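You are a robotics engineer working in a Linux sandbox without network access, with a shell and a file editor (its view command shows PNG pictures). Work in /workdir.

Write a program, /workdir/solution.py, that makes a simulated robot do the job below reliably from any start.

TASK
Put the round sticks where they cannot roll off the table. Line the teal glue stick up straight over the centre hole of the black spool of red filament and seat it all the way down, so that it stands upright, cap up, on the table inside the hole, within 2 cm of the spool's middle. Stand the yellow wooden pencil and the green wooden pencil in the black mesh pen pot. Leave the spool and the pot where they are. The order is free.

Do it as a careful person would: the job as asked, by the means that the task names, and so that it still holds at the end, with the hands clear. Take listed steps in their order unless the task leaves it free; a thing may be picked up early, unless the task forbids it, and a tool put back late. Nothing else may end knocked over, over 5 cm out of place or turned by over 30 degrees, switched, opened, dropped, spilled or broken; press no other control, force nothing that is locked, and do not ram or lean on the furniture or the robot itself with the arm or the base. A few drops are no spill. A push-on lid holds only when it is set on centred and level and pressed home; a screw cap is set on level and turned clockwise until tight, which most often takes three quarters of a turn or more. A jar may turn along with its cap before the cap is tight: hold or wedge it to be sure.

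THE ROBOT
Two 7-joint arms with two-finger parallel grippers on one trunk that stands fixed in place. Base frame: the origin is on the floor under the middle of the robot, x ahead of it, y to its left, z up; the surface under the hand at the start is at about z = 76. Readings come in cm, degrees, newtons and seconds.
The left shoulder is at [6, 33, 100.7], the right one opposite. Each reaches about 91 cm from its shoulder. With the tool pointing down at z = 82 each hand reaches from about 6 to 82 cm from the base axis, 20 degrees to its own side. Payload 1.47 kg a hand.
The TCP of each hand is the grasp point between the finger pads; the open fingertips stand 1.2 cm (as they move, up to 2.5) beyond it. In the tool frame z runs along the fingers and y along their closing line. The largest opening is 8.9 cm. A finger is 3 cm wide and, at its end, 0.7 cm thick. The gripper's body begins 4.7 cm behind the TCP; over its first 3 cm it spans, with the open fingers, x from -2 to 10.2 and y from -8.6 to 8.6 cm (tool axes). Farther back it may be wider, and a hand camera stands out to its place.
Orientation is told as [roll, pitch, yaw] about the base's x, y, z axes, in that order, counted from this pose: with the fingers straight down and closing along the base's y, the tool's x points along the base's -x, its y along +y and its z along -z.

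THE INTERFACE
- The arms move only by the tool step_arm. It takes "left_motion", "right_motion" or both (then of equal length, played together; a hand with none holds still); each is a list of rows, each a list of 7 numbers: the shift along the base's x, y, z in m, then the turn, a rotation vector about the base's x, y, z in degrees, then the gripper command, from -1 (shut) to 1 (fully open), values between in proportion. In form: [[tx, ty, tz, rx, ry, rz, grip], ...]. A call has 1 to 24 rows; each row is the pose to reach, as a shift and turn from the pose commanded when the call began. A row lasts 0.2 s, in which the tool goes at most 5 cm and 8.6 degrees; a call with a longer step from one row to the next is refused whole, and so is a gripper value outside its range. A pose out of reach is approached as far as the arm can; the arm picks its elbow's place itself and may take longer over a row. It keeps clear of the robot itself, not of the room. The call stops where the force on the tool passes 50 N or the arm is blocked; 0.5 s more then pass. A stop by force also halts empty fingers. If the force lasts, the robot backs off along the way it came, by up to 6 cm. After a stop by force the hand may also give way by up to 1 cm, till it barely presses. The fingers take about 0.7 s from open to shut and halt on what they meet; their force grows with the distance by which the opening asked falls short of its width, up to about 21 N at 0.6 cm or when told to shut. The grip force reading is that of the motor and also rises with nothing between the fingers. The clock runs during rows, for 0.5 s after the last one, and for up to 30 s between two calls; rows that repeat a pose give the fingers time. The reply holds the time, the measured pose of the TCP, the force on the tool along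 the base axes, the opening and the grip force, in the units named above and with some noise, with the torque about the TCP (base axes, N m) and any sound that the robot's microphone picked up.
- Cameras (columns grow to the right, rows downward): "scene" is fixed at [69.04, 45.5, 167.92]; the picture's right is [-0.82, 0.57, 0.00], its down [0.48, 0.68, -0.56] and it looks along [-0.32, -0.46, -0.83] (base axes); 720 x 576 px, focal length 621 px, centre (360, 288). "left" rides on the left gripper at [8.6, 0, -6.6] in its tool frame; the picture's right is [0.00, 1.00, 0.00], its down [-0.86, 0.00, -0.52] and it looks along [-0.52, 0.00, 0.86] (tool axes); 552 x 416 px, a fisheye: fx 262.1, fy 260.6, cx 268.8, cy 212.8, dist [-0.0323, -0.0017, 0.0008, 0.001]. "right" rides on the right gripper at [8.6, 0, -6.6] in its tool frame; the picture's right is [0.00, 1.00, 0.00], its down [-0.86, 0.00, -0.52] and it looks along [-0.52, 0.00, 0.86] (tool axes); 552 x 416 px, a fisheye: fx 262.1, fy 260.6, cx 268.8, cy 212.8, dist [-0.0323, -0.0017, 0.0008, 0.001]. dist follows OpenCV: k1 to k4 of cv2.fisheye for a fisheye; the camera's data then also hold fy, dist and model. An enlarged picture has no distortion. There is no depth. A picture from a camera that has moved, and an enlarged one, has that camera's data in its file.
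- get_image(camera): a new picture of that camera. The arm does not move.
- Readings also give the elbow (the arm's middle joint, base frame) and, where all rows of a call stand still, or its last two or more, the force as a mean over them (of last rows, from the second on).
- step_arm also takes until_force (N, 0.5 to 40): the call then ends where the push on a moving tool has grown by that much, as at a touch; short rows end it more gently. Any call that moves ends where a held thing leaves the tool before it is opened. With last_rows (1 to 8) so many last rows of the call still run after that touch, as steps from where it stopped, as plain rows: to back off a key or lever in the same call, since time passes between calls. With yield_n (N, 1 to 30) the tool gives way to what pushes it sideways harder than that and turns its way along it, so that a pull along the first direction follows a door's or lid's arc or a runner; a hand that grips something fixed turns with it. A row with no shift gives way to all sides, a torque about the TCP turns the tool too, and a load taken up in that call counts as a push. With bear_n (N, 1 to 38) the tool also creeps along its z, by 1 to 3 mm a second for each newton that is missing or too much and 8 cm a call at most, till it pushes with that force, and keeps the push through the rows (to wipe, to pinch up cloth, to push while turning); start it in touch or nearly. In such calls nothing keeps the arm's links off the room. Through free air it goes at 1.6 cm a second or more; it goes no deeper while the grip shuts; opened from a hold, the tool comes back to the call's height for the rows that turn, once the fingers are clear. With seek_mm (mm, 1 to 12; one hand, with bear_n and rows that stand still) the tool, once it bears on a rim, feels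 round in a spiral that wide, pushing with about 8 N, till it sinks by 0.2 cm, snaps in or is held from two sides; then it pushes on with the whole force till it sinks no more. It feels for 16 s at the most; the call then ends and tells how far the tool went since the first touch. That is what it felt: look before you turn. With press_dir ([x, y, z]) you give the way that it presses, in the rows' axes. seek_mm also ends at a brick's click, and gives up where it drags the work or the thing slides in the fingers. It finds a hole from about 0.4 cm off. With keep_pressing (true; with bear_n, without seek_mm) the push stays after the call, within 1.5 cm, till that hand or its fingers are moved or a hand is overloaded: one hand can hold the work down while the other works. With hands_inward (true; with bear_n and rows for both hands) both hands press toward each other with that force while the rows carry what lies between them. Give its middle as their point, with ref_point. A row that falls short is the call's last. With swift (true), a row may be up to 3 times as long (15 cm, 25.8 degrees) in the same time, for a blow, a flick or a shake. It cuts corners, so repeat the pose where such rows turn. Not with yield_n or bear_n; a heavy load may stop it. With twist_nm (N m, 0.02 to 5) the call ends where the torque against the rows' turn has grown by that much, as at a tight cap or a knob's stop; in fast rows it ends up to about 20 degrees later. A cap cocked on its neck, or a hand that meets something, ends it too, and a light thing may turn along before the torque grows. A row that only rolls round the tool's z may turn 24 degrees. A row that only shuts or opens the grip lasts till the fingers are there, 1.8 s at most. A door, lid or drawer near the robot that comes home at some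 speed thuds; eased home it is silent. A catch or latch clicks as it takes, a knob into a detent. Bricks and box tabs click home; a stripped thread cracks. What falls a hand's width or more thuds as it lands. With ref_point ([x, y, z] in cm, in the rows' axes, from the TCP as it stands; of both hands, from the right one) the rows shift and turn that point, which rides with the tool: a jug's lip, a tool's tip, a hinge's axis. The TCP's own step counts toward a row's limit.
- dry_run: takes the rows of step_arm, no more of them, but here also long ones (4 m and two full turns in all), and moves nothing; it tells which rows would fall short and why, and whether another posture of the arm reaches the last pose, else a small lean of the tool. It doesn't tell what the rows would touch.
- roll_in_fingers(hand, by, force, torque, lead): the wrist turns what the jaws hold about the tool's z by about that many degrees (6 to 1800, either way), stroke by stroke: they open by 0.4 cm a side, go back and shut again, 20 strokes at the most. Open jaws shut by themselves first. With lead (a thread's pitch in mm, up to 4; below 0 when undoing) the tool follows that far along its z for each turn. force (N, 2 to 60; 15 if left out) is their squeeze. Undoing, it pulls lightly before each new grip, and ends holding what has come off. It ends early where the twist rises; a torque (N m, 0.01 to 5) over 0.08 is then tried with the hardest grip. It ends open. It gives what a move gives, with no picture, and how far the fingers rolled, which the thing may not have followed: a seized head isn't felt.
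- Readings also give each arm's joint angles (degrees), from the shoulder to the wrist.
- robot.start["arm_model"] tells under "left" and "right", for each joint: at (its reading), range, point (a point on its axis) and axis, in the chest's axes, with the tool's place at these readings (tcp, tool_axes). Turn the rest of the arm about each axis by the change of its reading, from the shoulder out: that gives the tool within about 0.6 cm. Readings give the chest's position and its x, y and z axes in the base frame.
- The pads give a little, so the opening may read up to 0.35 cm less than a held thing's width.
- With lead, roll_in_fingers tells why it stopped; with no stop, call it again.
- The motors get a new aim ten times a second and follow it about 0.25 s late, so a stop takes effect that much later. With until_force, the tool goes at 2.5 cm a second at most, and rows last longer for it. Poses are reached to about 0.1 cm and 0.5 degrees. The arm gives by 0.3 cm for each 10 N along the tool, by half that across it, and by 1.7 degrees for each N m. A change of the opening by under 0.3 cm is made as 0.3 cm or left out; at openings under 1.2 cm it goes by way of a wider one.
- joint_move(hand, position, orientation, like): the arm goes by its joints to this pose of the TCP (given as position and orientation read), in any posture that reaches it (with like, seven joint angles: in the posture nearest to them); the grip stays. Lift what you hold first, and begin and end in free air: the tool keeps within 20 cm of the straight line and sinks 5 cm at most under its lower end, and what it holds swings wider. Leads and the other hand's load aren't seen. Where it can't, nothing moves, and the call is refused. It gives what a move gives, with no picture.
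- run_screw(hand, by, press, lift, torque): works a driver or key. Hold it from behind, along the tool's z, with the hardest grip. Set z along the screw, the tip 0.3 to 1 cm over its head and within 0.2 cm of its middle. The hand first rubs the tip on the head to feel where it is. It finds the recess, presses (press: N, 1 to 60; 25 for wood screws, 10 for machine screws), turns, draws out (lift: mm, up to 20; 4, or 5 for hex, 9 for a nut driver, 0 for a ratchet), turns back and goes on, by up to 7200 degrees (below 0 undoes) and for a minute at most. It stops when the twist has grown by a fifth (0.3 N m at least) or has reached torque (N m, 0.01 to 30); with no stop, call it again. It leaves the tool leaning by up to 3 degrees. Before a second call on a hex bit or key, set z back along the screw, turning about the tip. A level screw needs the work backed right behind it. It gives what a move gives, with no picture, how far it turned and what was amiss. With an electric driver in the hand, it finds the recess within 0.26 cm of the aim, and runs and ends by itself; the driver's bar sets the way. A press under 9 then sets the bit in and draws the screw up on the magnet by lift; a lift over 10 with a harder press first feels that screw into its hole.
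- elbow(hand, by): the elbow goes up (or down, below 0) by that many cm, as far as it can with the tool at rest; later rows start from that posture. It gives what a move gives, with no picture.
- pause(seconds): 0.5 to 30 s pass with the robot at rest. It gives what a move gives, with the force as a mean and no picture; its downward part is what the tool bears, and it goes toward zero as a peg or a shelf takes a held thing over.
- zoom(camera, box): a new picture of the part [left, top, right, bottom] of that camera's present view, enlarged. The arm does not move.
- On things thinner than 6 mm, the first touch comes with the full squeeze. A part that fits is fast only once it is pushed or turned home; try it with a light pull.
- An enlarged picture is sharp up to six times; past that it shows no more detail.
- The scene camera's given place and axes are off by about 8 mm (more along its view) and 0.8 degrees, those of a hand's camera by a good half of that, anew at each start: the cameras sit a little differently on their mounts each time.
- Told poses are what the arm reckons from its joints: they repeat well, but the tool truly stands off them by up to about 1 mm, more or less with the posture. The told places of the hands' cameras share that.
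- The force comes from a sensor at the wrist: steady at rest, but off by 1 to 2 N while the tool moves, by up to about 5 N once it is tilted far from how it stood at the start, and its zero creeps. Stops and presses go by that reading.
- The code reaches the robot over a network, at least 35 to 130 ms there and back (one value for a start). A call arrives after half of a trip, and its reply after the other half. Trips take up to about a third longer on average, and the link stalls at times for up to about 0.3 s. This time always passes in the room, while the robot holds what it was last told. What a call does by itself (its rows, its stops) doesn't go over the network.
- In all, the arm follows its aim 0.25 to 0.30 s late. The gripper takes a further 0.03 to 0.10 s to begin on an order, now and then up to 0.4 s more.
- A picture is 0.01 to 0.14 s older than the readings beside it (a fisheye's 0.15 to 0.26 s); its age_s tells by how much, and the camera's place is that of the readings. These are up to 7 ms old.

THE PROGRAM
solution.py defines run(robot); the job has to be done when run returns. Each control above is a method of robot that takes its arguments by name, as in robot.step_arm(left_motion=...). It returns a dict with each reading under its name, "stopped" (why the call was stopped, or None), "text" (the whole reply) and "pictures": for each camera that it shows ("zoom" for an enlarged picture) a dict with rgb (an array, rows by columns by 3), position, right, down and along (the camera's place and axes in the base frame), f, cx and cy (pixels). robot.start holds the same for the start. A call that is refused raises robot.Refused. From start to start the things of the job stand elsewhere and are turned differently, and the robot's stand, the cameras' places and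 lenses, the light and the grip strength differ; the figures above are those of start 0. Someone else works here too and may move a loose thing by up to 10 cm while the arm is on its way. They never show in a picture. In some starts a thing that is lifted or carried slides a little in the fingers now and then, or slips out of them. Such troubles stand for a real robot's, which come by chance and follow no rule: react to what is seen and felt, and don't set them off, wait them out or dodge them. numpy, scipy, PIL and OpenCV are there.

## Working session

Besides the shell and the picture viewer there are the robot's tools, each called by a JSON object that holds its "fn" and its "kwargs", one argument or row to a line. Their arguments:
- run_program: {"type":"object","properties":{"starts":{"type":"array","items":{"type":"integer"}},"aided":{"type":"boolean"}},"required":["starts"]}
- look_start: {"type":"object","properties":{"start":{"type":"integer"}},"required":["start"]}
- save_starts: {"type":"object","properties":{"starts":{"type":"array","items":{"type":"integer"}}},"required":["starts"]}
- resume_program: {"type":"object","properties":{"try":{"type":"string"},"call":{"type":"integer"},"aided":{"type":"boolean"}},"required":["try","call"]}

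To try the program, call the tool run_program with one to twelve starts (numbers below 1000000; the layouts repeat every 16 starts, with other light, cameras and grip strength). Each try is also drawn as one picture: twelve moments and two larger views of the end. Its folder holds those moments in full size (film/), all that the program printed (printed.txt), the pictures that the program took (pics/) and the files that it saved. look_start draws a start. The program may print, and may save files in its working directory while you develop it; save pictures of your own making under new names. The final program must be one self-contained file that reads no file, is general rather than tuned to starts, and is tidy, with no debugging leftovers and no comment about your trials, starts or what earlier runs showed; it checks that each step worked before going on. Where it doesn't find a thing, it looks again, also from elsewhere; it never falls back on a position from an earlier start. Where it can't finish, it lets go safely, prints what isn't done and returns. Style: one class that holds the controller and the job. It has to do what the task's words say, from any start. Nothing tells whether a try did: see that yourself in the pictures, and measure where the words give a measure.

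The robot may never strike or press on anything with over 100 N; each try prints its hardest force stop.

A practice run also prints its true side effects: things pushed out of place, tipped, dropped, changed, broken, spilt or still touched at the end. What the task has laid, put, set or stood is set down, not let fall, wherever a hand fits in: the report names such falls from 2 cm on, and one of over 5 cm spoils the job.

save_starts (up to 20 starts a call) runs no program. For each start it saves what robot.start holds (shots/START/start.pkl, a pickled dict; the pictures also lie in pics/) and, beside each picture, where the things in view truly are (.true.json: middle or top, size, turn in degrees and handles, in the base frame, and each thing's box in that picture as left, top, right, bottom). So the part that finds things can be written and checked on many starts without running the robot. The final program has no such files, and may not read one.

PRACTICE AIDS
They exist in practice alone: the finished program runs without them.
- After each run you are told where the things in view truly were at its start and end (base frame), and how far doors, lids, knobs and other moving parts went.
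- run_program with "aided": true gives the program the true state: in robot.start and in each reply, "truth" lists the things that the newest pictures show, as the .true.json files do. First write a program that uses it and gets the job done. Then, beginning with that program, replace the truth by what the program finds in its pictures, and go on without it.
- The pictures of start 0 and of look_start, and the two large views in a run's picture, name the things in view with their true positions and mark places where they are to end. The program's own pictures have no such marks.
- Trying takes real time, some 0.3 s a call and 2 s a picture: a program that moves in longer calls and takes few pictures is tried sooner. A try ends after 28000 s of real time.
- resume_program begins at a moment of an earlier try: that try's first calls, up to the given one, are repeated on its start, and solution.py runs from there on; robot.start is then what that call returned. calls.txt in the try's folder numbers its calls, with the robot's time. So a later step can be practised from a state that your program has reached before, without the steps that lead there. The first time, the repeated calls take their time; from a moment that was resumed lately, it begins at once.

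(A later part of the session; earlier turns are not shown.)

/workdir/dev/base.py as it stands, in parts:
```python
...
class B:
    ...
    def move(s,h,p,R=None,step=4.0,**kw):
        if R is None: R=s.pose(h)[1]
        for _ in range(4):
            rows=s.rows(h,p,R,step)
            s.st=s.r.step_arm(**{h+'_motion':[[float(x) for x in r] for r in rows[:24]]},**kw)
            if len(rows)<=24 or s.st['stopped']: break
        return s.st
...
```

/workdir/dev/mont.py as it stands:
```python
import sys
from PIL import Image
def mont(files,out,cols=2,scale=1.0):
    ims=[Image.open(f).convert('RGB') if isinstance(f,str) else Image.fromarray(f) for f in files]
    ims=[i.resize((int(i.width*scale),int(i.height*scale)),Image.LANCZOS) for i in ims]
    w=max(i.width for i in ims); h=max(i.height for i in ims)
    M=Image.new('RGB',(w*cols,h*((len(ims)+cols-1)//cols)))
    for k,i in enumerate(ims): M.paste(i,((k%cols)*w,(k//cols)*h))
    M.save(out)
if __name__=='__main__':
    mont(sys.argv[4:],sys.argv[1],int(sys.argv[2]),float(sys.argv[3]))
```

{"fn": "run_program", "kwargs": {
  "starts": [0,1,2,3,4,6],
  "aided": true
}}

```text
start 0: the program ran to its end; ended at 108 s after 108 calls; force stops 0; side effects: none; picture: runs/004_start0/film.png
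truly, at the start (base frame, cm): glue stick middle [39.6, 13.2, 80.8], turned 163.0 degrees; table near end top [55.0, -2.0, 76.0], turned -90.0 degrees; pencil middle [48.1, 29.0, 76.4], turned -6.0 degrees; pen pot middle [57.3, -23.2, 80.9], turned -143.0 degrees; pencil middle [54.5, -40.1, 76.4], turned -42.0 degrees; filament spool middle [56.5, 7.6, 78.2], turned -90.0 degrees
truly, at the end (base frame, cm): glue stick middle [56.4, 7.7, 80.8], turned 163.0 degrees; table near end top [55.0, -2.0, 76.0], turned -90.0 degrees; pencil middle [48.7, 28.7, 76.4], turned -8.0 degrees; pen pot middle [57.3, -23.2, 80.9], turned -143.0 degrees; pencil middle [58.6, -24.2, 83.6], turned -23.0 degrees; parts scale tare button middle [64.4, 28.5, 77.9], slid to -0.0 (shut 0.0, open 0.2)
truly, parts that move: parts scale tare button slides from 0 (shut) to 2 (open) mm: -0 at the start, -0 to -0 on the way, -0 at the end; printer switch turns from -12 (shut) to 12 (open) degrees: -12 at the start, -12 to -12 on the way, -12 at the end; print key slides from 0 (shut) to 2 (open) mm: -0 at the start, -0 to -0 on the way, -0 at the end; bed carriage slides from 0 (shut) to 130 (open) mm: 0 at the start, 0 to 0 on the way, 0 at the end; printer stop key slides from 0 (shut) to 2 (open) mm: -0 at the start, -0 to -0 on the way, -0 at the end; print head slides from -60 (shut) to 60 (open) mm: 0 at the start, 0 to 0 on the way, 0 at the end; filament dryer switch turns from -12 (shut) to 12 (open) degrees: -12 at the start, -12 to -12 on the way, -12 at the end; filament dryer lid turns from 0 (shut) to 105 (open) degrees: -0 at the start, -0 to -0 on the way, -0 at the end
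, 114, 16, 41, 20] elb 124  
          in tool [-4.86 -0.01  2.21] [54.5, -40.1, 76.4] -42.0 8 [76.0, 76.8]
lifted    t 83.2 [58.0, -43.3, 91.95] [0.0, -0.1, 138.0] F [-0.1, -0.4, 0.0] gap 0.66 gf 20.5 [12, 15, -25, 107, 8, 59, 26] elb 128  
          in tool [-4.81 -0.11  2.26] [54.5, -40.0, 89.7] -42.0 9 [89.3, 90.2]
dry 180 every row is in reach
standoff  t 88.8 [51.78, -22.42, 103.1] [0.0, 75.3, -169.2] F [-0.5, 0.6, -2.7] gap 0.66 gf 20.5 [39, -28, -27, 150, -162, 22, 152] elb 129  
          in tool [-4.79 -0.04  2.23] [52.7, -22.2, 97.9] 11.0 75 [89.5, 106.3]
over      t 90.7 [60.63, -20.74, 103.13] [0.2, 75.2, -169.1] F [-0.5, 1.2, -3.2] gap 0.66 gf 21.0 [70, -13, -57, 133, -165, 23, 156] elb 130  
          in tool [-4.83 -0.08  2.21] [61.5, -20.5, 97.9] 11.0 76 [89.5, 106.4]
in        t 92.8 [57.46, -21.31, 91.47] [-1.2, 74.8, -170.4] F [-0.6, 1.5, -3.1] gap 0.66 gf 21.0 [105, -24, -94, 147, -172, 44, 151] elb 127  
          in tool [-4.74 -0.    2.28] [58.4, -21.1, 86.3] 10.0 75 [77.9, 94.7]
floor     t 95.1 [57.16, -21.44, 89.97] [-1.1, 74.8, -170.3] F [-0.7, 1.3, -2.9] gap 0.66 gf 20.5 [107, -29, -98, 148, -173, 48, 147] elb 126 stopped in row 8 (right hand): the force on the tool changed by as much as was asked; the commanded pose now lies on the row's line, as far along as t 
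          in tool [-4.76 -0.05  2.19] [58.0, -21.2, 84.8] 10.0 75 [76.4, 93.2]
open      t 96.1 [57.16, -21.44, 89.96] [0.3, 75.1, -169.0] F [-0.5, 1.2, -3.5] gap 2.5 gf 0.1 [108, -29, -98, 148, -173, 48, 147] elb 126  
          in tool [-5.92  2.97  2.51] [58.6, -24.2, 83.6] -23.0 87 [76.3, 90.9]
back      t 98.2 [51.48, -22.52, 101.52] [0.4, 74.8, -168.8] F [-0.9, 1.2, -2.5] gap 2.5 gf 0.1 [64, -41, -54, 155, -152, 32, 126] elb 125  
          in tool [-15.55   2.95  11.14] [58.6, -24.2, 83.6] -23.0 87 [76.3, 90.9]
park      t 107.9 [33.99, -33.98, 110.0] [24.8, 0.0, -29.9] F [0.1, 0.8, -0.8] gap 8.89 gf 0.0 [30, -21, -39, 113, -170, -75, 20] elb 130  
[{'name': 'glue stick', 'centre': [56.4, 7.7, 80.8], 'size': [2.5, 2.4, 9.7], 'yaw': 163.0, 'tilt': 0, 'foot_top_z': [76.0, 85.7]}, {'name': 'pencil', 'centre': [48.7, 28.7, 76.4], 'size': [17.2, 0.8, 0.8], 'yaw': -8.0, 'tilt': 36, 'foot_top_z': [75.8, 76.9]}, {'name': 'pen pot', 'centre': [57.3, -23.2, 80.9], 'size': [8.0, 8.0, 9.8], 'yaw': -143.0, 'tilt': 0, 'foot_top_z': [76.0, 85.8]}, {'name': 'pencil', 'centre': [58.6, -24.2, 83.6], 'size': [17.2, 0.8, 0.8], 'yaw': -23.0, 'tilt': 87, 'foot_top_z': [76.3, 90.9]}]

start 1: the program crashed; ended at 90 s after 99 calls; force stops 0; side effects: pen pot pencil5 is still touched; picture: runs/004_start1/film.png
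truly, at the start (base frame, cm): glue stick middle [36.0, 42.4, 80.8], turned -55.0 degrees; table near end top [50.0, 3.0, 76.0], turned -90.0 degrees; pencil middle [38.6, 16.1, 76.4], turned 20.0 degrees; pen pot middle [36.7, -6.4, 80.9], turned 36.0 degrees; pencil middle [44.3, -46.4, 76.4], turned -18.0 degrees; parts scale tare button middle [59.4, 33.5, 77.9], slid to -0.0 (shut 0.0, open 0.2); filament spool middle [62.1, 15.3, 78.2], turned -90.0 degrees; parts scale middle [68.0, 39.0, 76.9], turned -90.0 degrees
truly, at the end (base frame, cm): glue stick middle [62.1, 15.2, 80.8], turned -54.0 degrees; table near end top [50.0, 3.0, 76.0], turned -90.0 degrees; pencil middle [37.8, -7.6, 83.6], turned -51.0 degrees; pen pot middle [36.7, -6.4, 80.9], turned 36.0 degrees; pencil middle [32.8, -10.3, 97.6], turned 37.0 degrees; parts scale tare button middle [59.4, 33.5, 77.9], slid to -0.0 (shut 0.0, open 0.2); printed bearing block middle [65.0, -6.0, 77.1], turned -90.0 degrees; sanding block middle [64.0, -22.0, 77.5], turned -90.0 degrees
truly, parts that move: parts scale tare button slides from 0 (shut) to 2 (open) mm: -0 at the start, -0 to -0 on the way, -0 at the end; bed carriage slides from 0 (shut) to 130 (open) mm: 0 at the start, 0 to 0 on the way, 0 at the end; front left charger contact slides from 0 (shut) to 3 (open) mm: -0 at the start, -0 to -0 on the way, -0 at the end; print head slides from -60 (shut) to 60 (open) mm: 0 at the start, 0 to 0 on the way, 0 at the end; print key slides from 0 (shut) to 2 (open) mm: -0 at the start, -0 to -0 on the way, -0 at the end; printer switch turns from -12 (shut) to 12 (open) degrees: -12 at the start, -12 to -12 on the way, -12 at the end; rear left charger contact slides from 0 (shut) to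 3 (open) mm: -0 at the start, -0 to -0 on the way, -0 at the end; printer gantry slides from 0 (shut) to 135 (open) mm: 0 at the start, 0 to 0 on the way, 0 at the end
, 15, -2, 132, 1, 33, -2] elb 128 stopped in row 8 (right hand): the force on the tool changed by as much as was asked; the commanded pose now lies on the row's line, as far along as t 
          in tool [-4.83 -0.04  2.14] [44.3, -46.4, 76.4] -18.0 0 [76.0, 76.8]
eased     t 77.4 [48.9, -47.9, 78.53] [0.1, 0.0, 162.3] F [-0.1, -0.1, 0.2] gap 2.95 gf 0.1 [-17, 15, -2, 132, 1, 33, -2] elb 128  
shut      t 78.6 [48.93, -47.93, 78.64] [0.1, 0.0, 162.3] F [0.0, -0.1, 0.4] gap 0.72 gf 20.8 [-17, 15, -2, 132, 1, 33, -2] elb 128  
          in tool [-4.88 -0.05  2.24] [44.3, -46.4, 76.4] -18.0 5 [76.0, 76.9]
lifted    t 80.2 [48.8, -47.81, 91.94] [0.1, 0.1, 161.8] F [0.2, -0.2, -0.2] gap 0.72 gf 20.9 [-16, 0, -2, 125, 0, 55, -1] elb 130  
          in tool [-4.85 -0.    2.23] [44.2, -46.3, 89.7] -18.0 5 [89.3, 90.1]
dry 180 every row is in reach
standoff  t 87.0 [32.44, -10.63, 102.93] [-0.5, 70.9, -142.5] F [0.2, 0.3, -0.1] gap 0.72 gf 20.9 [-16, -58, 23, 181, -64, -50, 63] elb 120  
          in tool [-4.88 -0.02  2.2 ] [32.8, -10.3, 97.6] 37.0 71 [89.4, 105.9]
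over      t 88.0 [32.44, -10.63, 102.92] [-0.5, 70.9, -142.5] F [0.2, 0.2, 0.0] gap 0.72 gf 20.6 [-16, -58, 23, 181, -64, -50, 63] elb 120  
          in tool [-4.87 -0.02  2.2 ] [32.8, -10.3, 97.6] 37.0 71 [89.4, 105.9]
in        t 89.0 [32.44, -10.63, 102.92] [-0.5, 70.9, -142.5] F [0.2, 0.2, -0.1] gap 0.72 gf 20.8 [-16, -58, 23, 181, -64, -50, 63] elb 120  
          in tool [-4.87 -0.02  2.2 ] [32.8, -10.3, 97.6] 37.0 71 [89.4, 105.9]
Traceback (most recent call last):
  File "solution.py", line 129, in run
    s.pencil('right',pens[1],0,15,1.8)
    ~~~~~~~~^^^^^^^^^^^^^^^^^^^^^^^^^^
  File "solution.py", line 119, in pencil
    s.move(h,ways[2],step=.3,ease=False,until_force=2); s.show(h,'floor','pencil')
    ~~~~~~^^^^^^^^^^^^^^^^^^^^^^^^^^^^^^^^^^^^^^^^^^^^
  File "solution.py", line 37, in move
    s.take(s.r.step_arm(**{h+'_motion':s.rel(h,part)},**kw)); s.yaw[h]=part[-1][5]
           ~~~~~~~~~~~~^^^^^^^^^^^^^^^^^^^^^^^^^^^^^^^^^^^^
Refused: row 1 steps farther than a row can; nothing moved

start 2: the program ran to its end; ended at 109 s after 110 calls; force stops 0; side effects: none; picture: runs/004_start2/film.png
truly, at the start (base frame, cm): glue stick middle [57.5, 51.2, 80.8], turned -62.0 degrees; table near end top [55.0, 3.0, 76.0], turned -90.0 degrees; pencil middle [43.1, -0.6, 76.4], turned -173.0 degrees; pen pot middle [45.0, 15.0, 80.9], turned -45.0 degrees; pencil middle [54.2, -35.4, 76.4], turned -70.0 degrees; filament spool middle [53.3, 34.9, 78.2], turned -90.0 degrees; parts scale tare button middle [64.4, 33.5, 77.9], slid to -0.0 (shut 0.0, open 0.2)
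truly, at the end (base frame, cm): glue stick middle [53.2, 35.0, 80.8], turned -61.0 degrees; table near end top [55.0, 3.0, 76.0], turned -90.0 degrees; pencil middle [46.7, 14.9, 83.5], turned 152.0 degrees; pen pot middle [45.0, 15.0, 80.9], turned -45.0 degrees; pencil middle [45.9, 16.6, 83.6], turned 32.0 degrees; filament spool middle [53.3, 34.9, 78.2], turned -90.0 degrees; parts scale tare button middle [64.4, 33.5, 77.9], slid to -0.0 (shut 0.0, open 0.2)
truly, parts that move: parts scale tare button slides from 0 (shut) to 2 (open) mm: -0 at the start, -0 to -0 on the way, -0 at the end; servo tester switch turns from -12 (shut) to 12 (open) degrees: -12 at the start, -12 to -12 on the way, -12 at the end; servo tester knob turns from -80 (shut) to 80 (open) degrees: -0 at the start, -0 to -0 on the way, -0 at the end; front left charger contact slides from 0 (shut) to 3 (open) mm: -0 at the start, -0 to -0 on the way, -0 at the end; rear left charger contact slides from 0 (shut) to 3 (open) mm: -0 at the start, -0 to -0 on the way, -0 at the end; servo horn turns from -88 (shut) to 88 (open) degrees: -0 at the start, -0 to -0 on the way, -0 at the end; front right charger contact slides from 0 (shut) to 3 (open) mm: -0 at the start, -0 to -0 on the way, -0 at the end; rear right charger contact slides from 0 (shut) to 3 (open) mm: -0 at the start, -0 to -0 on the way, -0 at the end
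 28.0 [-26, 23, 19, 121, -12, 38, 71] elb 126  
          in tool [-4.87 -0.07  2.19] [54.2, -35.4, 76.4] -70.0 1 [76.0, 76.8]
lifted    t 83.3 [55.9, -39.82, 91.99] [0.0, 0.1, 110.0] F [0.0, -0.3, -0.2] gap 0.75 gf 28.2 [-28, 10, 21, 114, -4, 57, 65] elb 129  
          in tool [-4.83  0.05  2.18] [54.2, -35.3, 89.8] -70.0 1 [89.4, 90.2]
dry 180 every row is in reach
standoff  t 91.6 [40.37, 11.94, 103.14] [-1.5, 74.9, -130.7] F [-1.4, -2.3, 1.3] gap 0.72 gf 27.9 [-55, -31, 95, 145, -20, -52, 42] elb 126  
          in tool [-4.84  0.03  2.18] [40.9, 12.6, 97.9] 49.0 75 [89.5, 106.3]
over      t 93.4 [45.91, 19.03, 103.14] [0.2, 75.2, -128.5] F [-1.4, -2.3, 1.7] gap 0.72 gf 27.5 [-75, -38, 112, 125, -23, -47, 48] elb 123  
          in tool [-4.84  0.04  2.2 ] [46.5, 19.7, 97.9] 51.0 75 [89.5, 106.3]
in        t 95.5 [43.98, 16.64, 91.51] [0.5, 74.8, -128.7] F [-1.3, -2.6, 1.5] gap 0.72 gf 28.4 [-78, -55, 120, 131, -7, -62, 48] elb 115  
          in tool [-4.9  -0.03  2.2 ] [44.5, 17.3, 86.2] 51.0 75 [77.8, 94.6]
floor     t 97.6 [43.68, 16.26, 90.02] [0.6, 74.8, -128.7] F [-1.3, -2.0, 2.3] gap 0.72 gf 28.2 [-79, -57, 122, 132, -5, -64, 48] elb 114 stopped in row 8 (right hand): the force on the tool changed by as much as was asked; the commanded pose now lies on the row's line, as far along as t 
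          in tool [-4.82 -0.02  2.16] [44.2, 16.9, 84.8] 51.0 74 [76.4, 93.2]
open      t 98.6 [43.67, 16.25, 90.01] [0.6, 74.8, -128.7] F [-1.5, -2.1, 1.7] gap 2.48 gf 0.1 [-79, -57, 122, 132, -5, -64, 48] elb 114  
          in tool [-5.75  1.49  3.31] [45.9, 16.6, 83.6] 32.0 59 [76.3, 91.0]
back      t 100.6 [40.01, 11.81, 101.57] [0.7, 74.8, -128.6] F [-1.2, -2.6, 1.4] gap 2.48 gf 0.0 [-57, -33, 98, 146, -18, -54, 41] elb 125  
          in tool [-15.4    1.47  11.89] [45.9, 16.6, 83.6] 32.0 59 [76.3, 91.0]
park      t 108.6 [34.01, -33.99, 110.05] [24.8, 0.3, -30.3] F [-0.8, 0.0, 0.9] gap 8.88 gf 0.0 [-51, -16, 20, 115, -149, -83, -6] elb 130  
[{'name': 'glue stick', 'centre': [53.2, 35.0, 80.8], 'size': [2.5, 2.4, 9.7], 'yaw': -61.0, 'tilt': 0, 'foot_top_z': [76.0, 85.7]}, {'name': 'pencil', 'centre': [46.7, 14.9, 83.5], 'size': [17.2, 0.8, 0.8], 'yaw': 152.0, 'tilt': 77, 'foot_top_z': [76.2, 90.8]}, {'name': 'pen pot', 'centre': [45.0, 15.0, 80.9], 'size': [8.0, 8.0, 9.8], 'yaw': -45.0, 'tilt': 0, 'foot_top_z': [76.0, 85.8]}, {'name': 'pencil', 'centre': [45.9, 16.6, 83.6], 'size': [17.2, 0.8, 0.8], 'yaw': 32.0, 'tilt': 59, 'foot_top_z': [76.3, 91.0]}]

start 3: the program ran to its end; ended at 103 s after 108 calls; force stops 0; side effects: none; picture: runs/004_start3/film.png
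truly, at the start (base frame, cm): glue stick middle [47.7, 34.9, 80.8], turned -105.0 degrees; table near end top [50.0, 8.0, 76.0], turned -90.0 degrees; pencil middle [42.3, 17.4, 76.4], turned -164.0 degrees; pen pot middle [47.5, -21.0, 80.9], turned 6.0 degrees; pencil middle [37.2, -0.9, 76.4], turned 32.0 degrees; parts scale tare button middle [59.4, 38.5, 77.9], slid to -0.0 (shut 0.0, open 0.2); filament spool middle [58.9, 12.4, 78.2], turned -90.0 degrees; sanding block middle [64.0, -17.0, 77.5], turned -90.0 degrees; printed bearing block middle [65.0, -1.0, 77.1], turned -90.0 degrees
truly, at the end (base frame, cm): glue stick middle [58.9, 12.4, 80.8], turned -105.0 degrees; table near end top [50.0, 8.0, 76.0], turned -90.0 degrees; pencil middle [45.1, 25.8, 76.4], turned -165.0 degrees; pen pot middle [47.5, -21.0, 80.9], turned 7.0 degrees; pencil middle [49.1, -21.5, 83.6], turned -15.0 degrees; parts scale tare button middle [59.4, 38.5, 77.9], slid to -0.0 (shut 0.0, open 0.2)
truly, parts that move: parts scale tare button slides from 0 (shut) to 2 (open) mm: -0 at the start, -0 to -0 on the way, -0 at the end; printer switch turns from -12 (shut) to 12 (open) degrees: -12 at the start, -12 to -12 on the way, -12 at the end; front left charger contact slides from 0 (shut) to 3 (open) mm: -0 at the start, -0 to -0 on the way, -0 at the end; rear left charger contact slides from 0 (shut) to 3 (open) mm: -0 at the start, -0 to -0 on the way, -0 at the end; bed carriage slides from 0 (shut) to 130 (open) mm: 0 at the start, 0 to 0 on the way, 0 at the end; print key slides from 0 (shut) to 2 (open) mm: -0 at the start, -0 to -0 on the way, -0 at the end; printer stop key slides from 0 (shut) to 2 (open) mm: -0 at the start, -0 to -0 on the way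, -0 at the end; print head slides from -60 (shut) to 60 (open) mm: 0 at the start, 0 to 0 on the way, 0 at the end
35, 122, -23, 39, 28] elb 125  
          in tool [-4.87 -0.06  2.2 ] [37.2, -0.9, 76.4] 32.0 5 [75.9, 76.8]
lifted    t 78.3 [41.17, 1.63, 91.99] [0.0, 0.1, -148.0] F [0.0, 0.3, -0.5] gap 0.76 gf 27.8 [5, 10, 42, 116, -8, 57, 18] elb 129  
          in tool [-4.74 -0.1   2.28] [37.1, -0.8, 89.7] 32.0 5 [89.3, 90.2]
dry 180 every row is in reach
standoff  t 84.5 [42.0, -20.69, 103.08] [-0.2, 74.8, -164.1] F [-0.7, -1.2, 4.3] gap 0.76 gf 27.9 [44, -57, -36, 168, -141, 21, 115] elb 120  
          in tool [-4.78 -0.05  2.18] [42.8, -20.4, 97.9] 16.0 75 [89.5, 106.3]
over      t 86.3 [50.54, -18.24, 103.14] [-0.1, 74.8, -164.0] F [-0.7, -1.3, 4.2] gap 0.76 gf 27.9 [65, -38, -49, 152, -151, 28, 128] elb 126  
          in tool [-4.72 -0.09  2.24] [51.4, -17.9, 98.0] 16.0 75 [89.5, 106.4]
in        t 88.2 [47.54, -19.13, 91.52] [-1.1, 75.2, -165.0] F [-0.8, -1.3, 4.2] gap 0.76 gf 27.8 [77, -32, -66, 165, -172, 47, 147] elb 127  
          in tool [-4.81 -0.05  2.22] [48.4, -18.8, 86.3] 15.0 75 [77.9, 94.8]
floor     t 90.3 [47.24, -19.27, 89.97] [0.6, 75.5, -163.4] F [-0.4, -1.3, 5.0] gap 0.76 gf 27.7 [80, -29, -70, 166, -175, 51, 150] elb 127 stopped in row 8 (right hand): the force on the tool changed by as much as was asked; the commanded pose now lies on the row's line, as far along as t 
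          in tool [-4.78 -0.04  2.17] [48.1, -19.0, 84.8] 17.0 75 [76.4, 93.2]
open      t 91.3 [47.24, -19.27, 89.96] [0.6, 75.4, -163.3] F [-0.6, -1.3, 4.5] gap 2.52 gf 0.0 [80, -29, -70, 166, -175, 51, 150] elb 127  
          in tool [-5.87  2.64  2.73] [49.1, -21.5, 83.6] -15.0 71 [76.3, 90.9]
back      t 93.3 [41.61, -20.81, 101.52] [0.9, 75.2, -163.1] F [-0.6, -1.5, 4.4] gap 2.52 gf 0.0 [45, -58, -38, 171, -145, 24, 117] elb 120  
          in tool [-15.55   2.66  11.36] [49.1, -21.5, 83.6] -15.0 71 [76.3, 90.9]
park      t 102.5 [33.99, -34.06, 110.03] [24.9, -0.2, -30.1] F [0.1, 0.5, 1.6] gap 8.88 gf 0.1 [30, -22, -39, 113, -170, -74, 20] elb 129  
[{'name': 'glue stick', 'centre': [58.9, 12.4, 80.8], 'size': [2.5, 2.4, 9.7], 'yaw': -105.0, 'tilt': 0, 'foot_top_z': [76.0, 85.7]}, {'name': 'pencil', 'centre': [45.1, 25.8, 76.4], 'size': [17.2, 0.8, 0.8], 'yaw': -165.0, 'tilt': 126, 'foot_top_z': [75.8, 76.9]}, {'name': 'pen pot', 'centre': [47.5, -21.0, 80.9], 'size': [8.0, 8.0, 9.8], 'yaw': 7.0, 'tilt': 0, 'foot_top_z': [76.0, 85.8]}, {'name': 'pencil', 'centre': [49.1, -21.5, 83.6], 'size': [17.2, 0.8, 0.8], 'yaw': -15.0, 'tilt': 71, 'foot_top_z': [76.3, 90.9]}]

start 4: the program ran to its end; ended at 104 s after 108 calls; force stops 0; side effects: none; picture: runs/004_start4/film.png
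truly, at the start (base frame, cm): glue stick middle [55.5, 36.6, 80.8], turned -62.0 degrees; table near end top [60.0, -2.0, 76.0], turned -90.0 degrees; pencil middle [49.8, -2.5, 76.4], turned 97.0 degrees; pen pot middle [61.3, 9.1, 80.9], turned -111.0 degrees; pencil middle [61.0, -47.4, 76.4], turned 28.0 degrees; filament spool middle [57.0, 25.4, 78.2], turned -90.0 degrees
truly, at the end (base frame, cm): glue stick middle [57.0, 25.5, 80.8], turned -62.0 degrees; table near end top [60.0, -2.0, 76.0], turned -90.0 degrees; pencil middle [62.7, 8.3, 83.5], turned 162.0 degrees; pen pot middle [61.3, 9.1, 80.9], turned -111.0 degrees; pencil middle [63.4, 9.1, 83.9], turned -9.0 degrees; filament spool middle [57.0, 25.4, 78.2], turned -90.0 degrees
truly, parts that move: parts scale tare button slides from 0 (shut) to 2 (open) mm: -0 at the start, -0 to -0 on the way, -0 at the end; front left charger contact slides from 0 (shut) to 3 (open) mm: -0 at the start, -0 to -0 on the way, -0 at the end; front right charger contact slides from 0 (shut) to 3 (open) mm: -0 at the start, -0 to -0 on the way, -0 at the end; servo horn turns from -88 (shut) to 88 (open) degrees: -0 at the start, -0 to -0 on the way, -0 at the end; rear left charger contact slides from 0 (shut) to 3 (open) mm: -0 at the start, -0 to -0 on the way, -0 at the end; printer switch turns from -12 (shut) to 12 (open) degrees: -12 at the start, -12 to -12 on the way, -12 at the end; print key slides from 0 (shut) to 2 (open) mm: -0 at the start, -0 to -0 on the way, -0 at the end; printer stop key slides from 0 (shut) to 2 (open) mm: -0 at the start, -0 to -0 on the way, -0 at the end
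.76 gf 27.6 [10, 42, -27, 93, 23, 51, -54] elb 119  
          in tool [-4.78 -0.05  2.09] [61.0, -47.4, 76.4] 28.0 1 [76.0, 76.8]
lifted    t 79.3 [65.19, -45.1, 92.01] [0.0, 0.1, -152.0] F [-0.3, -0.2, -0.5] gap 0.76 gf 28.2 [11, 31, -30, 86, 16, 67, -49] elb 123  
          in tool [-4.74 -0.02  2.1 ] [61.0, -47.3, 89.9] 28.0 1 [89.5, 90.3]
dry 180 every row is in reach
standoff  t 84.9 [55.99, 7.38, 103.14] [-0.5, 74.8, -143.3] F [-0.7, -0.1, -0.7] gap 0.76 gf 27.7 [89, 13, -51, 114, 175, 18, -165] elb 129  
          in tool [-4.75 -0.03  2.12] [56.6, 7.9, 98.0] 37.0 75 [89.6, 106.4]
over      t 86.8 [63.21, 12.72, 103.02] [-0.4, 75.0, -143.1] F [-0.5, 0.3, -0.7] gap 0.76 gf 27.7 [79, 34, -46, 93, 159, 15, -137] elb 123  
          in tool [-4.64 -0.09  2.09] [63.8, 13.3, 98.0] 37.0 75 [89.6, 106.4]
in        t 88.7 [60.69, 10.85, 91.64] [-0.3, 75.1, -143.0] F [-0.6, 0.2, -0.4] gap 0.76 gf 28.2 [84, 41, -50, 107, 174, 31, -144] elb 121  
          in tool [-4.76 -0.06  2.11] [61.3, 11.4, 86.5] 37.0 75 [78.1, 94.9]
floor     t 90.9 [60.34, 10.7, 89.93] [-0.2, 75.0, -142.8] F [-0.6, 0.1, 0.4] gap 0.76 gf 27.7 [86, 43, -51, 108, 175, 33, -143] elb 120 stopped in row 8 (right hand): the force on the tool changed by as much as was asked; the commanded pose now lies on the row's line, as far along as t 
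          in tool [-4.73 -0.07  2.19] [61.0, 11.3, 84.8] 37.0 75 [76.4, 93.2]
open      t 92.2 [60.34, 10.7, 89.92] [-0.2, 75.0, -142.7] F [-0.9, 0.0, -0.3] gap 2.52 gf 0.1 [86, 43, -51, 108, 175, 33, -143] elb 120  
          in tool [-5.44  3.14  2.96] [63.4, 9.1, 83.9] -9.0 72 [76.3, 91.6]
back      t 94.2 [55.71, 7.16, 101.47] [-0.3, 75.0, -142.7] F [-1.2, 0.4, -1.0] gap 2.52 gf 0.1 [110, 28, -74, 118, 164, 24, -139] elb 126  
          in tool [-15.08   3.18  11.58] [63.4, 9.1, 83.9] -9.0 72 [76.3, 91.6]
park      t 103.5 [33.99, -34.0, 110.08] [24.9, 0.0, -30.2] F [-0.5, -0.1, -0.2] gap 8.88 gf 0.0 [44, -65, -35, 137, -17, 82, -129] elb 117  
[{'name': 'glue stick', 'centre': [57.0, 25.5, 80.8], 'size': [2.5, 2.4, 9.7], 'yaw': -62.0, 'tilt': 0, 'foot_top_z': [76.0, 85.7]}, {'name': 'pencil', 'centre': [62.7, 8.3, 83.5], 'size': [17.2, 0.8, 0.8], 'yaw': 162.0, 'tilt': 54, 'foot_top_z': [76.3, 90.7]}, {'name': 'pen pot', 'centre': [61.3, 9.1, 80.9], 'size': [8.0, 8.0, 9.8], 'yaw': -111.0, 'tilt': 0, 'foot_top_z': [76.0, 85.8]}, {'name': 'pencil', 'centre': [63.4, 9.1, 83.9], 'size': [17.2, 0.8, 0.8], 'yaw': -9.0, 'tilt': 72, 'foot_top_z': [76.3, 91.6]}]

start 6: the program ran to its end; ended at 98 s after 114 calls; force stops 0; side effects: none; picture: runs/004_start6/film.png
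truly, at the start (base frame, cm): glue stick middle [46.4, 20.3, 80.8], turned -149.0 degrees; table near end top [60.0, -2.0, 76.0], turned -90.0 degrees; pencil middle [46.7, -7.4, 76.4], turned -76.0 degrees; pen pot middle [60.9, -20.4, 80.9], turned -46.0 degrees; pencil middle [70.1, -39.9, 76.4], turned 143.0 degrees; filament spool middle [64.6, 8.6, 78.2], turned -90.0 degrees
truly, at the end (base frame, cm): glue stick middle [64.6, 8.6, 80.8], turned -149.0 degrees; table near end top [60.0, -2.0, 76.0], turned -90.0 degrees; pencil middle [62.1, -21.5, 83.6], turned -46.0 degrees; pen pot middle [60.9, -20.4, 80.9], turned -46.0 degrees; pencil middle [65.7, -45.3, 76.4], turned 147.0 degrees
truly, parts that move: parts scale tare button slides from 0 (shut) to 2 (open) mm: -0 at the start, -0 to -0 on the way, -0 at the end; printer switch turns from -12 (shut) to 12 (open) degrees: -12 at the start, -12 to -12 on the way, -12 at the end; bed carriage slides from 0 (shut) to 130 (open) mm: 0 at the start, 0 to 0 on the way, 0 at the end; print key slides from 0 (shut) to 2 (open) mm: -0 at the start, -0 to -0 on the way, -0 at the end; printer stop key slides from 0 (shut) to 2 (open) mm: -0 at the start, -0 to -0 on the way, -0 at the end; print head slides from -60 (shut) to 60 (open) mm: 0 at the start, 0 to 0 on the way, 0 at the end; filament dryer switch turns from -12 (shut) to 12 (open) degrees: -12 at the start, -12 to -12 on the way, -12 at the end; filament dryer lid turns from 0 (shut) to 105 (open) degrees: -0 at the start, -0 to -0 on the way, -0 at the end
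nd 0.0 degrees; another posture of the arm reaches the last pose)
dry 240 right hand would fall short: row 1 (row 1: the arm is stretched; short by 1.9 cm and 0.0 degrees; another posture of the arm reaches the last pose)
dry 90 right hand would fall short: row 1 (row 1: the arm is stretched; short by 1.9 cm and 0.0 degrees; another posture of the arm reaches the last pose)
dry 270 right hand would fall short: row 1 (row 1: the arm is stretched; short by 1.9 cm and 0.0 degrees; another posture of the arm reaches the last pose)
standoff  t 73.6 [73.81, -42.82, 98.04] [-0.1, -0.2, 143.3] F [0.3, -0.5, 0.0] gap 0.0 gf 15.9 [-2, 62, -35, 21, 31, 100, 23] elb 110  
          in tool [-4.94  6.87 21.65] [65.7, -45.3, 76.4] 147.0 72 [75.9, 76.9]
over      t 78.0 [63.54, -23.55, 103.13] [-1.2, 74.8, 101.8] F [0.2, -0.7, -0.6] gap 0.0 gf 16.4 [80, 68, -82, 87, -8, 72, 92] elb 111  
          in tool [-19.45   1.05   2.88] [62.1, -21.5, 83.6] -46.0 54 [76.3, 90.8]
in        t 79.8 [62.8, -20.62, 91.49] [0.5, 75.2, 103.3] F [0.4, -0.6, -0.6] gap 0.0 gf 16.2 [79, 77, -74, 85, -4, 72, 101] elb 106  
          in tool [-7.45  0.86  2.7 ] [62.1, -21.5, 83.6] -46.0 54 [76.3, 90.8]
floor     t 82.1 [62.57, -19.91, 89.08] [0.5, 75.2, 103.4] F [0.3, -0.3, -0.6] gap 0.0 gf 16.0 [79, 78, -72, 84, -3, 73, 103] elb 105  
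          in tool [-4.93  0.8   2.8 ] [62.1, -21.5, 83.6] -46.0 54 [76.3, 90.8]
open      t 83.1 [62.57, -19.91, 89.08] [0.5, 75.2, 103.4] F [0.4, -0.4, -0.6] gap 2.48 gf 0.1 [79, 78, -72, 84, -3, 73, 103] elb 105  
          in tool [-4.93  0.8   2.8 ] [62.1, -21.5, 83.6] -46.0 54 [76.3, 90.8]
back      t 85.1 [61.3, -14.23, 100.66] [0.2, 74.9, 103.2] F [0.6, -0.5, -0.7] gap 2.48 gf 0.1 [80, 72, -77, 72, -6, 86, 95] elb 109  
          in tool [-14.58   0.84  11.46] [62.1, -21.5, 83.6] -46.0 54 [76.3, 90.8]
park      t 97.9 [34.28, -33.75, 109.99] [24.8, 0.4, -32.0] F [-0.1, 0.2, -0.3] gap 8.88 gf 0.1 [150, 46, -175, 136, 28, 87, -175] elb 125  
[{'name': 'glue stick', 'centre': [64.6, 8.6, 80.8], 'size': [2.5, 2.4, 9.7], 'yaw': -149.0, 'tilt': 0, 'foot_top_z': [76.0, 85.7]}, {'name': 'pencil', 'centre': [62.1, -21.5, 83.6], 'size': [17.2, 0.8, 0.8], 'yaw': -46.0, 'tilt': 54, 'foot_top_z': [76.3, 90.8]}, {'name': 'pen pot', 'centre': [60.9, -20.4, 80.9], 'size': [8.0, 8.0, 9.8], 'yaw': -46.0, 'tilt': 0, 'foot_top_z': [76.0, 85.8]}, {'name': 'pencil', 'centre': [65.7, -45.3, 76.4], 'size': [17.2, 0.8, 0.8], 'yaw': 147.0, 'tilt': 72, 'foot_top_z': [75.9, 76.9]}]
```

```bash
cd /workdir/runs; for i in 0 3 6 1; do echo "== $i"; grep -B3 -A1 -E "left the tool|MOVED" 004_start$i/printed.txt | cut -c1-200; done; echo; grep -h -A1 -E "^(shut|lifted|standoff|over)" 004_start[036]/printed.txt | grep "in tool" | awk '{print $3,$4,$5,$6}' | tr '\n' ';'; grep -E "^(over|in )" 004_start1/printed.txt | tail -2 | cut -c1-300; tail -8 004_start1/calls.txt
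```

```text
== 0
eased     t 37.0 [52.87, 28.48, 78.48] [0.1, 0.0, 173.9] F [-0.1, 0.1, 0.2] gap 3.04 gf 0.5 [44, 22, -39, 127, 24, 37, -18] elb 126  
shut      t 38.3 [52.86, 28.47, 78.51] [0.1, 0.0, 173.9] F [-0.4, 0.0, 0.2] gap 0.7 gf 20.7 [44, 22, -39, 127, 24, 37, -18] elb 126  
          in tool [-4.79 -0.02  2.11] [48.1, 29.0, 76.4] -6.0 3 [76.0, 76.8]
lifted    t 39.7 [52.89, 28.54, 90.92] [0.0, 0.2, 173.9] F [0.0, 0.3, -0.5] gap 0.0 gf 15.4 [51, 6, -46, 122, 5, 54, -4] elb 130 stopped in row 5 (left hand): the held thing left the tool; the command
          in tool [-4.23  0.29 14.51] [48.7, 28.7, 76.4] -8.0 36 [75.8, 76.9]
== 3
== 6
== 1

[ 0.02 -0.04 3.01];[ 0.02 -0.02 3.07];[0.1 0.01 3.04] [56.4,;[-4.79 -0.02 2.11] [48.1,;[-4.23 0.29 14.51] [48.7,;[-20.66 13.44 22.19] [54.5,;[-23.4 13.47 13.61] [54.5,;[-4.86 -0.01 2.21] [54.5,;[-4.81 -0.11 2.26] [54.5,;[-4.79 -0.04 2.23] [52.7,;[-4.83 -0.08 2.21] [61.5,;[-0.06 0.03 3.03] [47.7,;[-0.15 -0. 3.06] [47.7,;[-0.08 0.05 3.11] [59.0,;[-9.79 7.37 2.16] [45.1,;[-9.84 7.33 15.57] [45.1,;[-30.78 -4.09 -8.99] [37.2,;[-33.39 -4.18 -17.48] [37.2,;[-4.87 -0.06 2.2 ];[-4.74 -0.1 2.28] [37.1,;[-4.78 -0.05 2.18] [42.8,;[-4.72 -0.09 2.24] [51.4,;[0.05 0.06 3.06] [46.4,;[ 0.07 -0.03 3.16];[0.04 0.06 3.2 ];[-4.79 -0.01 2.2 ];[-4.83 -0.08 2.22] [46.8,;[-4.8 -0.12 2.22] [58.4,;[-4.7 0.02 2.2 ];[-5.05 7. 4.05] [65.7,;[-5.08 6.94 15.55] [65.7,;[-4.94 6.87 21.65] [65.7,;[-19.45 1.05 2.88] [62.1,;over      t 88.0 [32.44, -10.63, 102.92] [-0.5, 70.9, -142.5] F [0.2, 0.2, 0.0] gap 0.72 gf 20.6 [-16, -58, 23, 181, -64, -50, 63] elb 120  
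in        t 89.0 [32.44, -10.63, 102.92] [-0.5, 70.9, -142.5] F [0.2, 0.2, -0.1] gap 0.72 gf 20.8 [-16, -58, 23, 181, -64, -50, 63] elb 120  
91 87.1 s get_image
92 87.2 s get_image
93 88.0 s step_arm
94 88.0 s get_image
95 88.1 s get_image
96 88.2 s get_image
97 89.0 s step_arm
98 89.9 s step_arm
```

```bash
cd /workdir/runs; grep -A5 -E "^pick" 004_start3/printed.txt | head -6 | cut -c1-140; grep -A5 -E "^pick" 004_start6/printed.txt | tail -6 | cut -c1-140; cd /workdir; cat dev/base.py > solution.py; cat >> solution.py <<'EOF'
def run(robot):
    b=B(robot); h='right'; b.grip[h]=-1
    b.st=robot.pause(seconds=0.5)
    b.move(h,[40,-4.5,103]); print([l for l in b.st['text'].split('\n') if not l.startswith(('left','chest'))]); print(b.st['stopped'])
    print(robot.dry_run(right_motion=[[.07,.06,0,0,0,0,-1]])['text'])
    b.move(h,[36,-7.5,108]); print([l for l in b.st['text'].split('\n') if not l.startswith(('left','chest'))]); print(b.st['stopped'])
EOF
```

```text
pick w 44 clear 14.5
hover     t 26.3 [37.67, 16.07, 95.95] [0.1, 0.2, 16.1] F [-0.4, -0.6, 0.0] gap 8.85 gf 0.1 [80, -31, -46, 138, -24, 67, -115] elb 128  
low       t 30.0 [37.68, 16.18, 80.52] [0.2, -0.1, 16.2] F [0.4, -0.2, -0.2] gap 3.05 gf 0.0 [94, -7, -67, 151, -13, 33, -126] elb 130  
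          in tool [-9.39  6.44  4.16] [44.9, 25.0, 76.4] -165.0 114 [75.9, 76.9]
touch     t 32.5 [37.77, 15.99, 78.52] [-0.3, -0.4, 15.8] F [-0.1, -0.4, 0.1] gap 3.05 gf 0.4 [98, 2, -70, 152, 4, 27, -139] elb 130 stopped
          in tool [-9.71  7.45  2.15] [45.1, 25.8, 76.4] -165.0 126 [75.8, 76.9]
pick w 209 clear 21.9
hover     t 63.7 [73.85, -42.8, 96.01] [0.1, 0.0, 143.3] F [0.2, 0.0, -0.1] gap 8.88 gf 0.1 [6, 57, -40, 39, 32, 91, 19] elb 113  
low       t 66.9 [73.95, -42.8, 80.45] [0.0, 0.2, 142.9] F [0.3, -0.3, 0.4] gap 2.96 gf 0.0 [12, 61, -39, 60, 36, 69, 14] elb 111  
          in tool [-5.09  6.97  4.03] [65.7, -45.3, 76.4] 147.0 72 [75.9, 76.9]
touch     t 68.0 [74.01, -42.76, 80.42] [0.0, 0.4, 142.9] F [0.9, 0.1, 0.8] gap 2.96 gf 0.1 [13, 61, -39, 61, 36, 69, 14] elb 111 stopped in
          in tool [-5.12  7.04  3.98] [65.7, -45.3, 76.4] 147.0 72 [75.9, 76.9]
```

{"fn": "resume_program", "kwargs": {
  "try": "004_start1",
  "call": 92
}}

```text
start 1: the program ran to its end; ended at 90 s after 4 calls; force stops 0; side effects: pen pot pencil5 is still touched; picture: runs/005_start1/film.png
truly, at the start (base frame, cm): glue stick middle [36.0, 42.4, 80.8], turned -55.0 degrees; table near end top [50.0, 3.0, 76.0], turned -90.0 degrees; pencil middle [38.6, 16.1, 76.4], turned 20.0 degrees; pen pot middle [36.7, -6.4, 80.9], turned 36.0 degrees; pencil middle [44.3, -46.4, 76.4], turned -18.0 degrees; parts scale tare button middle [59.4, 33.5, 77.9], slid to -0.0 (shut 0.0, open 0.2); filament spool middle [62.1, 15.3, 78.2], turned -90.0 degrees; parts scale middle [68.0, 39.0, 76.9], turned -90.0 degrees
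truly, at the end (base frame, cm): glue stick middle [62.1, 15.2, 80.8], turned -54.0 degrees; table near end top [50.0, 3.0, 76.0], turned -90.0 degrees; pencil middle [37.8, -7.6, 83.6], turned -51.0 degrees; pen pot middle [36.7, -6.4, 80.9], turned 36.0 degrees; pencil middle [36.4, -7.2, 102.8], turned 37.0 degrees; parts scale tare button middle [59.4, 33.5, 77.9], slid to -0.0 (shut 0.0, open 0.2); printed bearing block middle [65.0, -6.0, 77.1], turned -90.0 degrees; sanding block middle [64.0, -22.0, 77.5], turned -90.0 degrees
truly, parts that move: parts scale tare button slides from 0 (shut) to 2 (open) mm: -0 at the start, -0 to -0 on the way, -0 at the end; printer switch turns from -12 (shut) to 12 (open) degrees: -12 at the start, -12 to -12 on the way, -12 at the end; bed carriage slides from 0 (shut) to 130 (open) mm: 0 at the start, 0 to 0 on the way, 0 at the end; print head slides from -60 (shut) to 60 (open) mm: 0 at the start, 0 to 0 on the way, 0 at the end; print key slides from 0 (shut) to 2 (open) mm: -0 at the start, -0 to -0 on the way, -0 at the end; printer stop key slides from 0 (shut) to 2 (open) mm: -0 at the start, -0 to -0 on the way, -0 at the end; printer gantry slides from 0 (shut) to 135 (open) mm: 0 at the start, 0 to 0 on the way, 0 at the end; filament dryer switch turns from -12 (shut) to 12 (open) degrees: -12 at the start, -12 to -12 on the way, -12 at the end
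['time_s: 89.0', 'right_position: [32.42, -10.64, 102.94]', 'right_orientation: [-0.5, 70.9, -142.5]', 'right_force: [0.2, 0.3, -0.1]', 'right_moment: [-0.01, 0.0, -0.04]', 'right_finger_gap: 0.72', 'right_gripper_force: 21.1', 'right_joint angles: [-15.7, -57.9, 23.4, 180.9, -64.5, -50.0, 62.8]', 'right_elbow: [-14.91, -25.0, 120.31]', "right hand out of reach, approached as far as the arm can: row 1 (row 1: the arm would meet the robot's body; short by 3.3 cm and 0.0 degrees)", "right joints allow a turn about the tool's z of: [110.0, 0.0]"]
None
right hand would fall short: row 1 (row 1: the arm would meet the robot's body; short by 9.2 cm and 0.0 degrees; another posture of the arm reaches the last pose)
['time_s: 90.0', 'right_position: [36.01, -7.47, 108.06]', 'right_orientation: [-0.5, 70.9, -142.5]', 'right_force: [0.2, 0.3, -0.2]', 'right_moment: [0.0, 0.01, -0.03]', 'right_finger_gap: 0.72', 'right_gripper_force: 20.7', 'right_joint angles: [-14.9, -50.7, 25.2, 166.7, -68.0, -43.4, 70.6]', 'right_elbow: [-12.42, -25.8, 122.91]', "right joints allow a turn about the tool's z of: [260.0, -270.0]"]
None
```

```bash
cd /workdir/runs/004_start2/pics; ls *.png | tr '\n' ' '; python3 /workdir/dev/mont.py /tmp/a.png 3 1 $(ls *_left.png | sed -n '3p;4p;5p;7p;9p;10p')
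```

```text
000_left.png 000_right.png 000_scene.png 002_scene.png 003_scene.png 005_right.png 006_left.png 007_scene.png 008_scene.png 012_right.png 013_left.png 014_scene.png 015_scene.png 017_right.png 018_left.png 019_scene.png 020_scene.png 026_right.png 027_left.png 028_scene.png 030_scene.png 031_scene.png 035_right.png 036_left.png 037_scene.png 038_scene.png 041_left.png 047_right.png 048_left.png 049_scene.png 052_right.png 053_left.png 054_scene.png 055_scene.png 057_right.png 058_left.png 059_scene.png 065_right.png 066_left.png 067_scene.png 072_scene.png 073_scene.png 079_left.png 080_right.png 081_scene.png 082_scene.png 085_right.png 091_left.png 092_right.png 093_scene.png 098_left.png 099_right.png 100_scene.png 101_scene.png 103_left.png 104_right.png 105_scene.png 111_left.png 112_right.png 113_scene.png 118_scene.png 119_left.png 120_right.png 121_scene.png 
```

View /tmp/a.png

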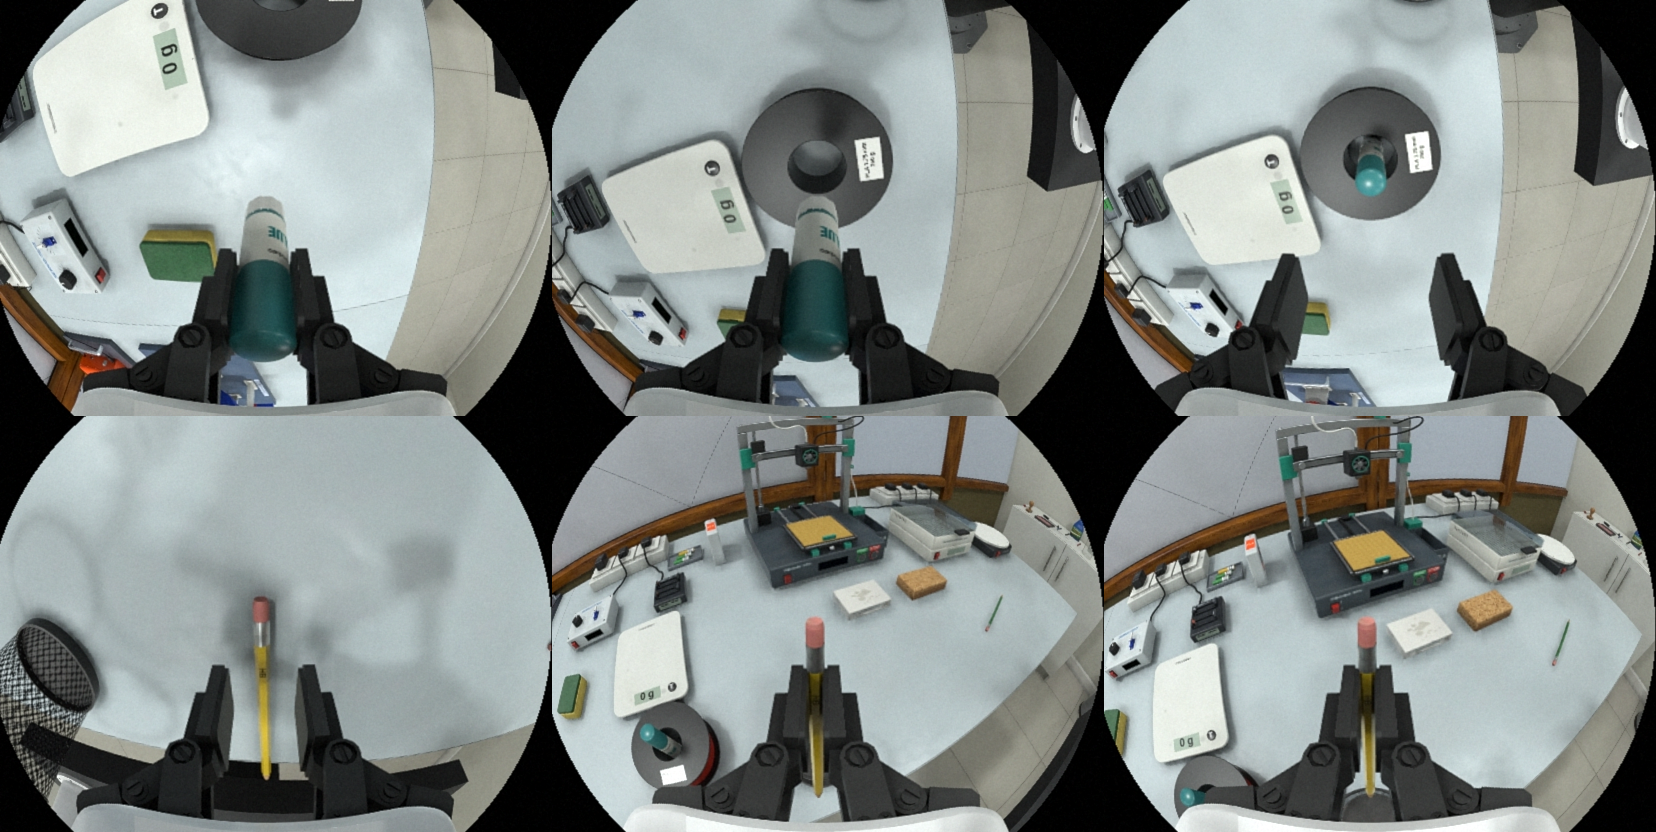

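```bash
cd /workdir/runs/004_start2/pics; python3 /workdir/dev/mont.py /tmp/a.png 3 1 057_right.png 065_right.png 103_left.png 119_left.png 120_right.png ../../004_start4/pics/103_left.png
```

```text
Traceback (most recent call last):
  File "/workdir/dev/mont.py", line 11, in <module>
    mont(sys.argv[4:],sys.argv[1],int(sys.argv[2]),float(sys.argv[3]))
    ~~~~^^^^^^^^^^^^^^^^^^^^^^^^^^^^^^^^^^^^^^^^^^^^^^^^^^^^^^^^^^^^^^
  File "/workdir/dev/mont.py", line 4, in mont
    ims=[Image.open(f).convert('RGB') if isinstance(f,str) else Image.fromarray(f) for f in files]
         ~~~~~~~~~~^^^
FileNotFoundError: [Errno 2] No such file or directory: '../../004_start4/pics/103_left.png'
```

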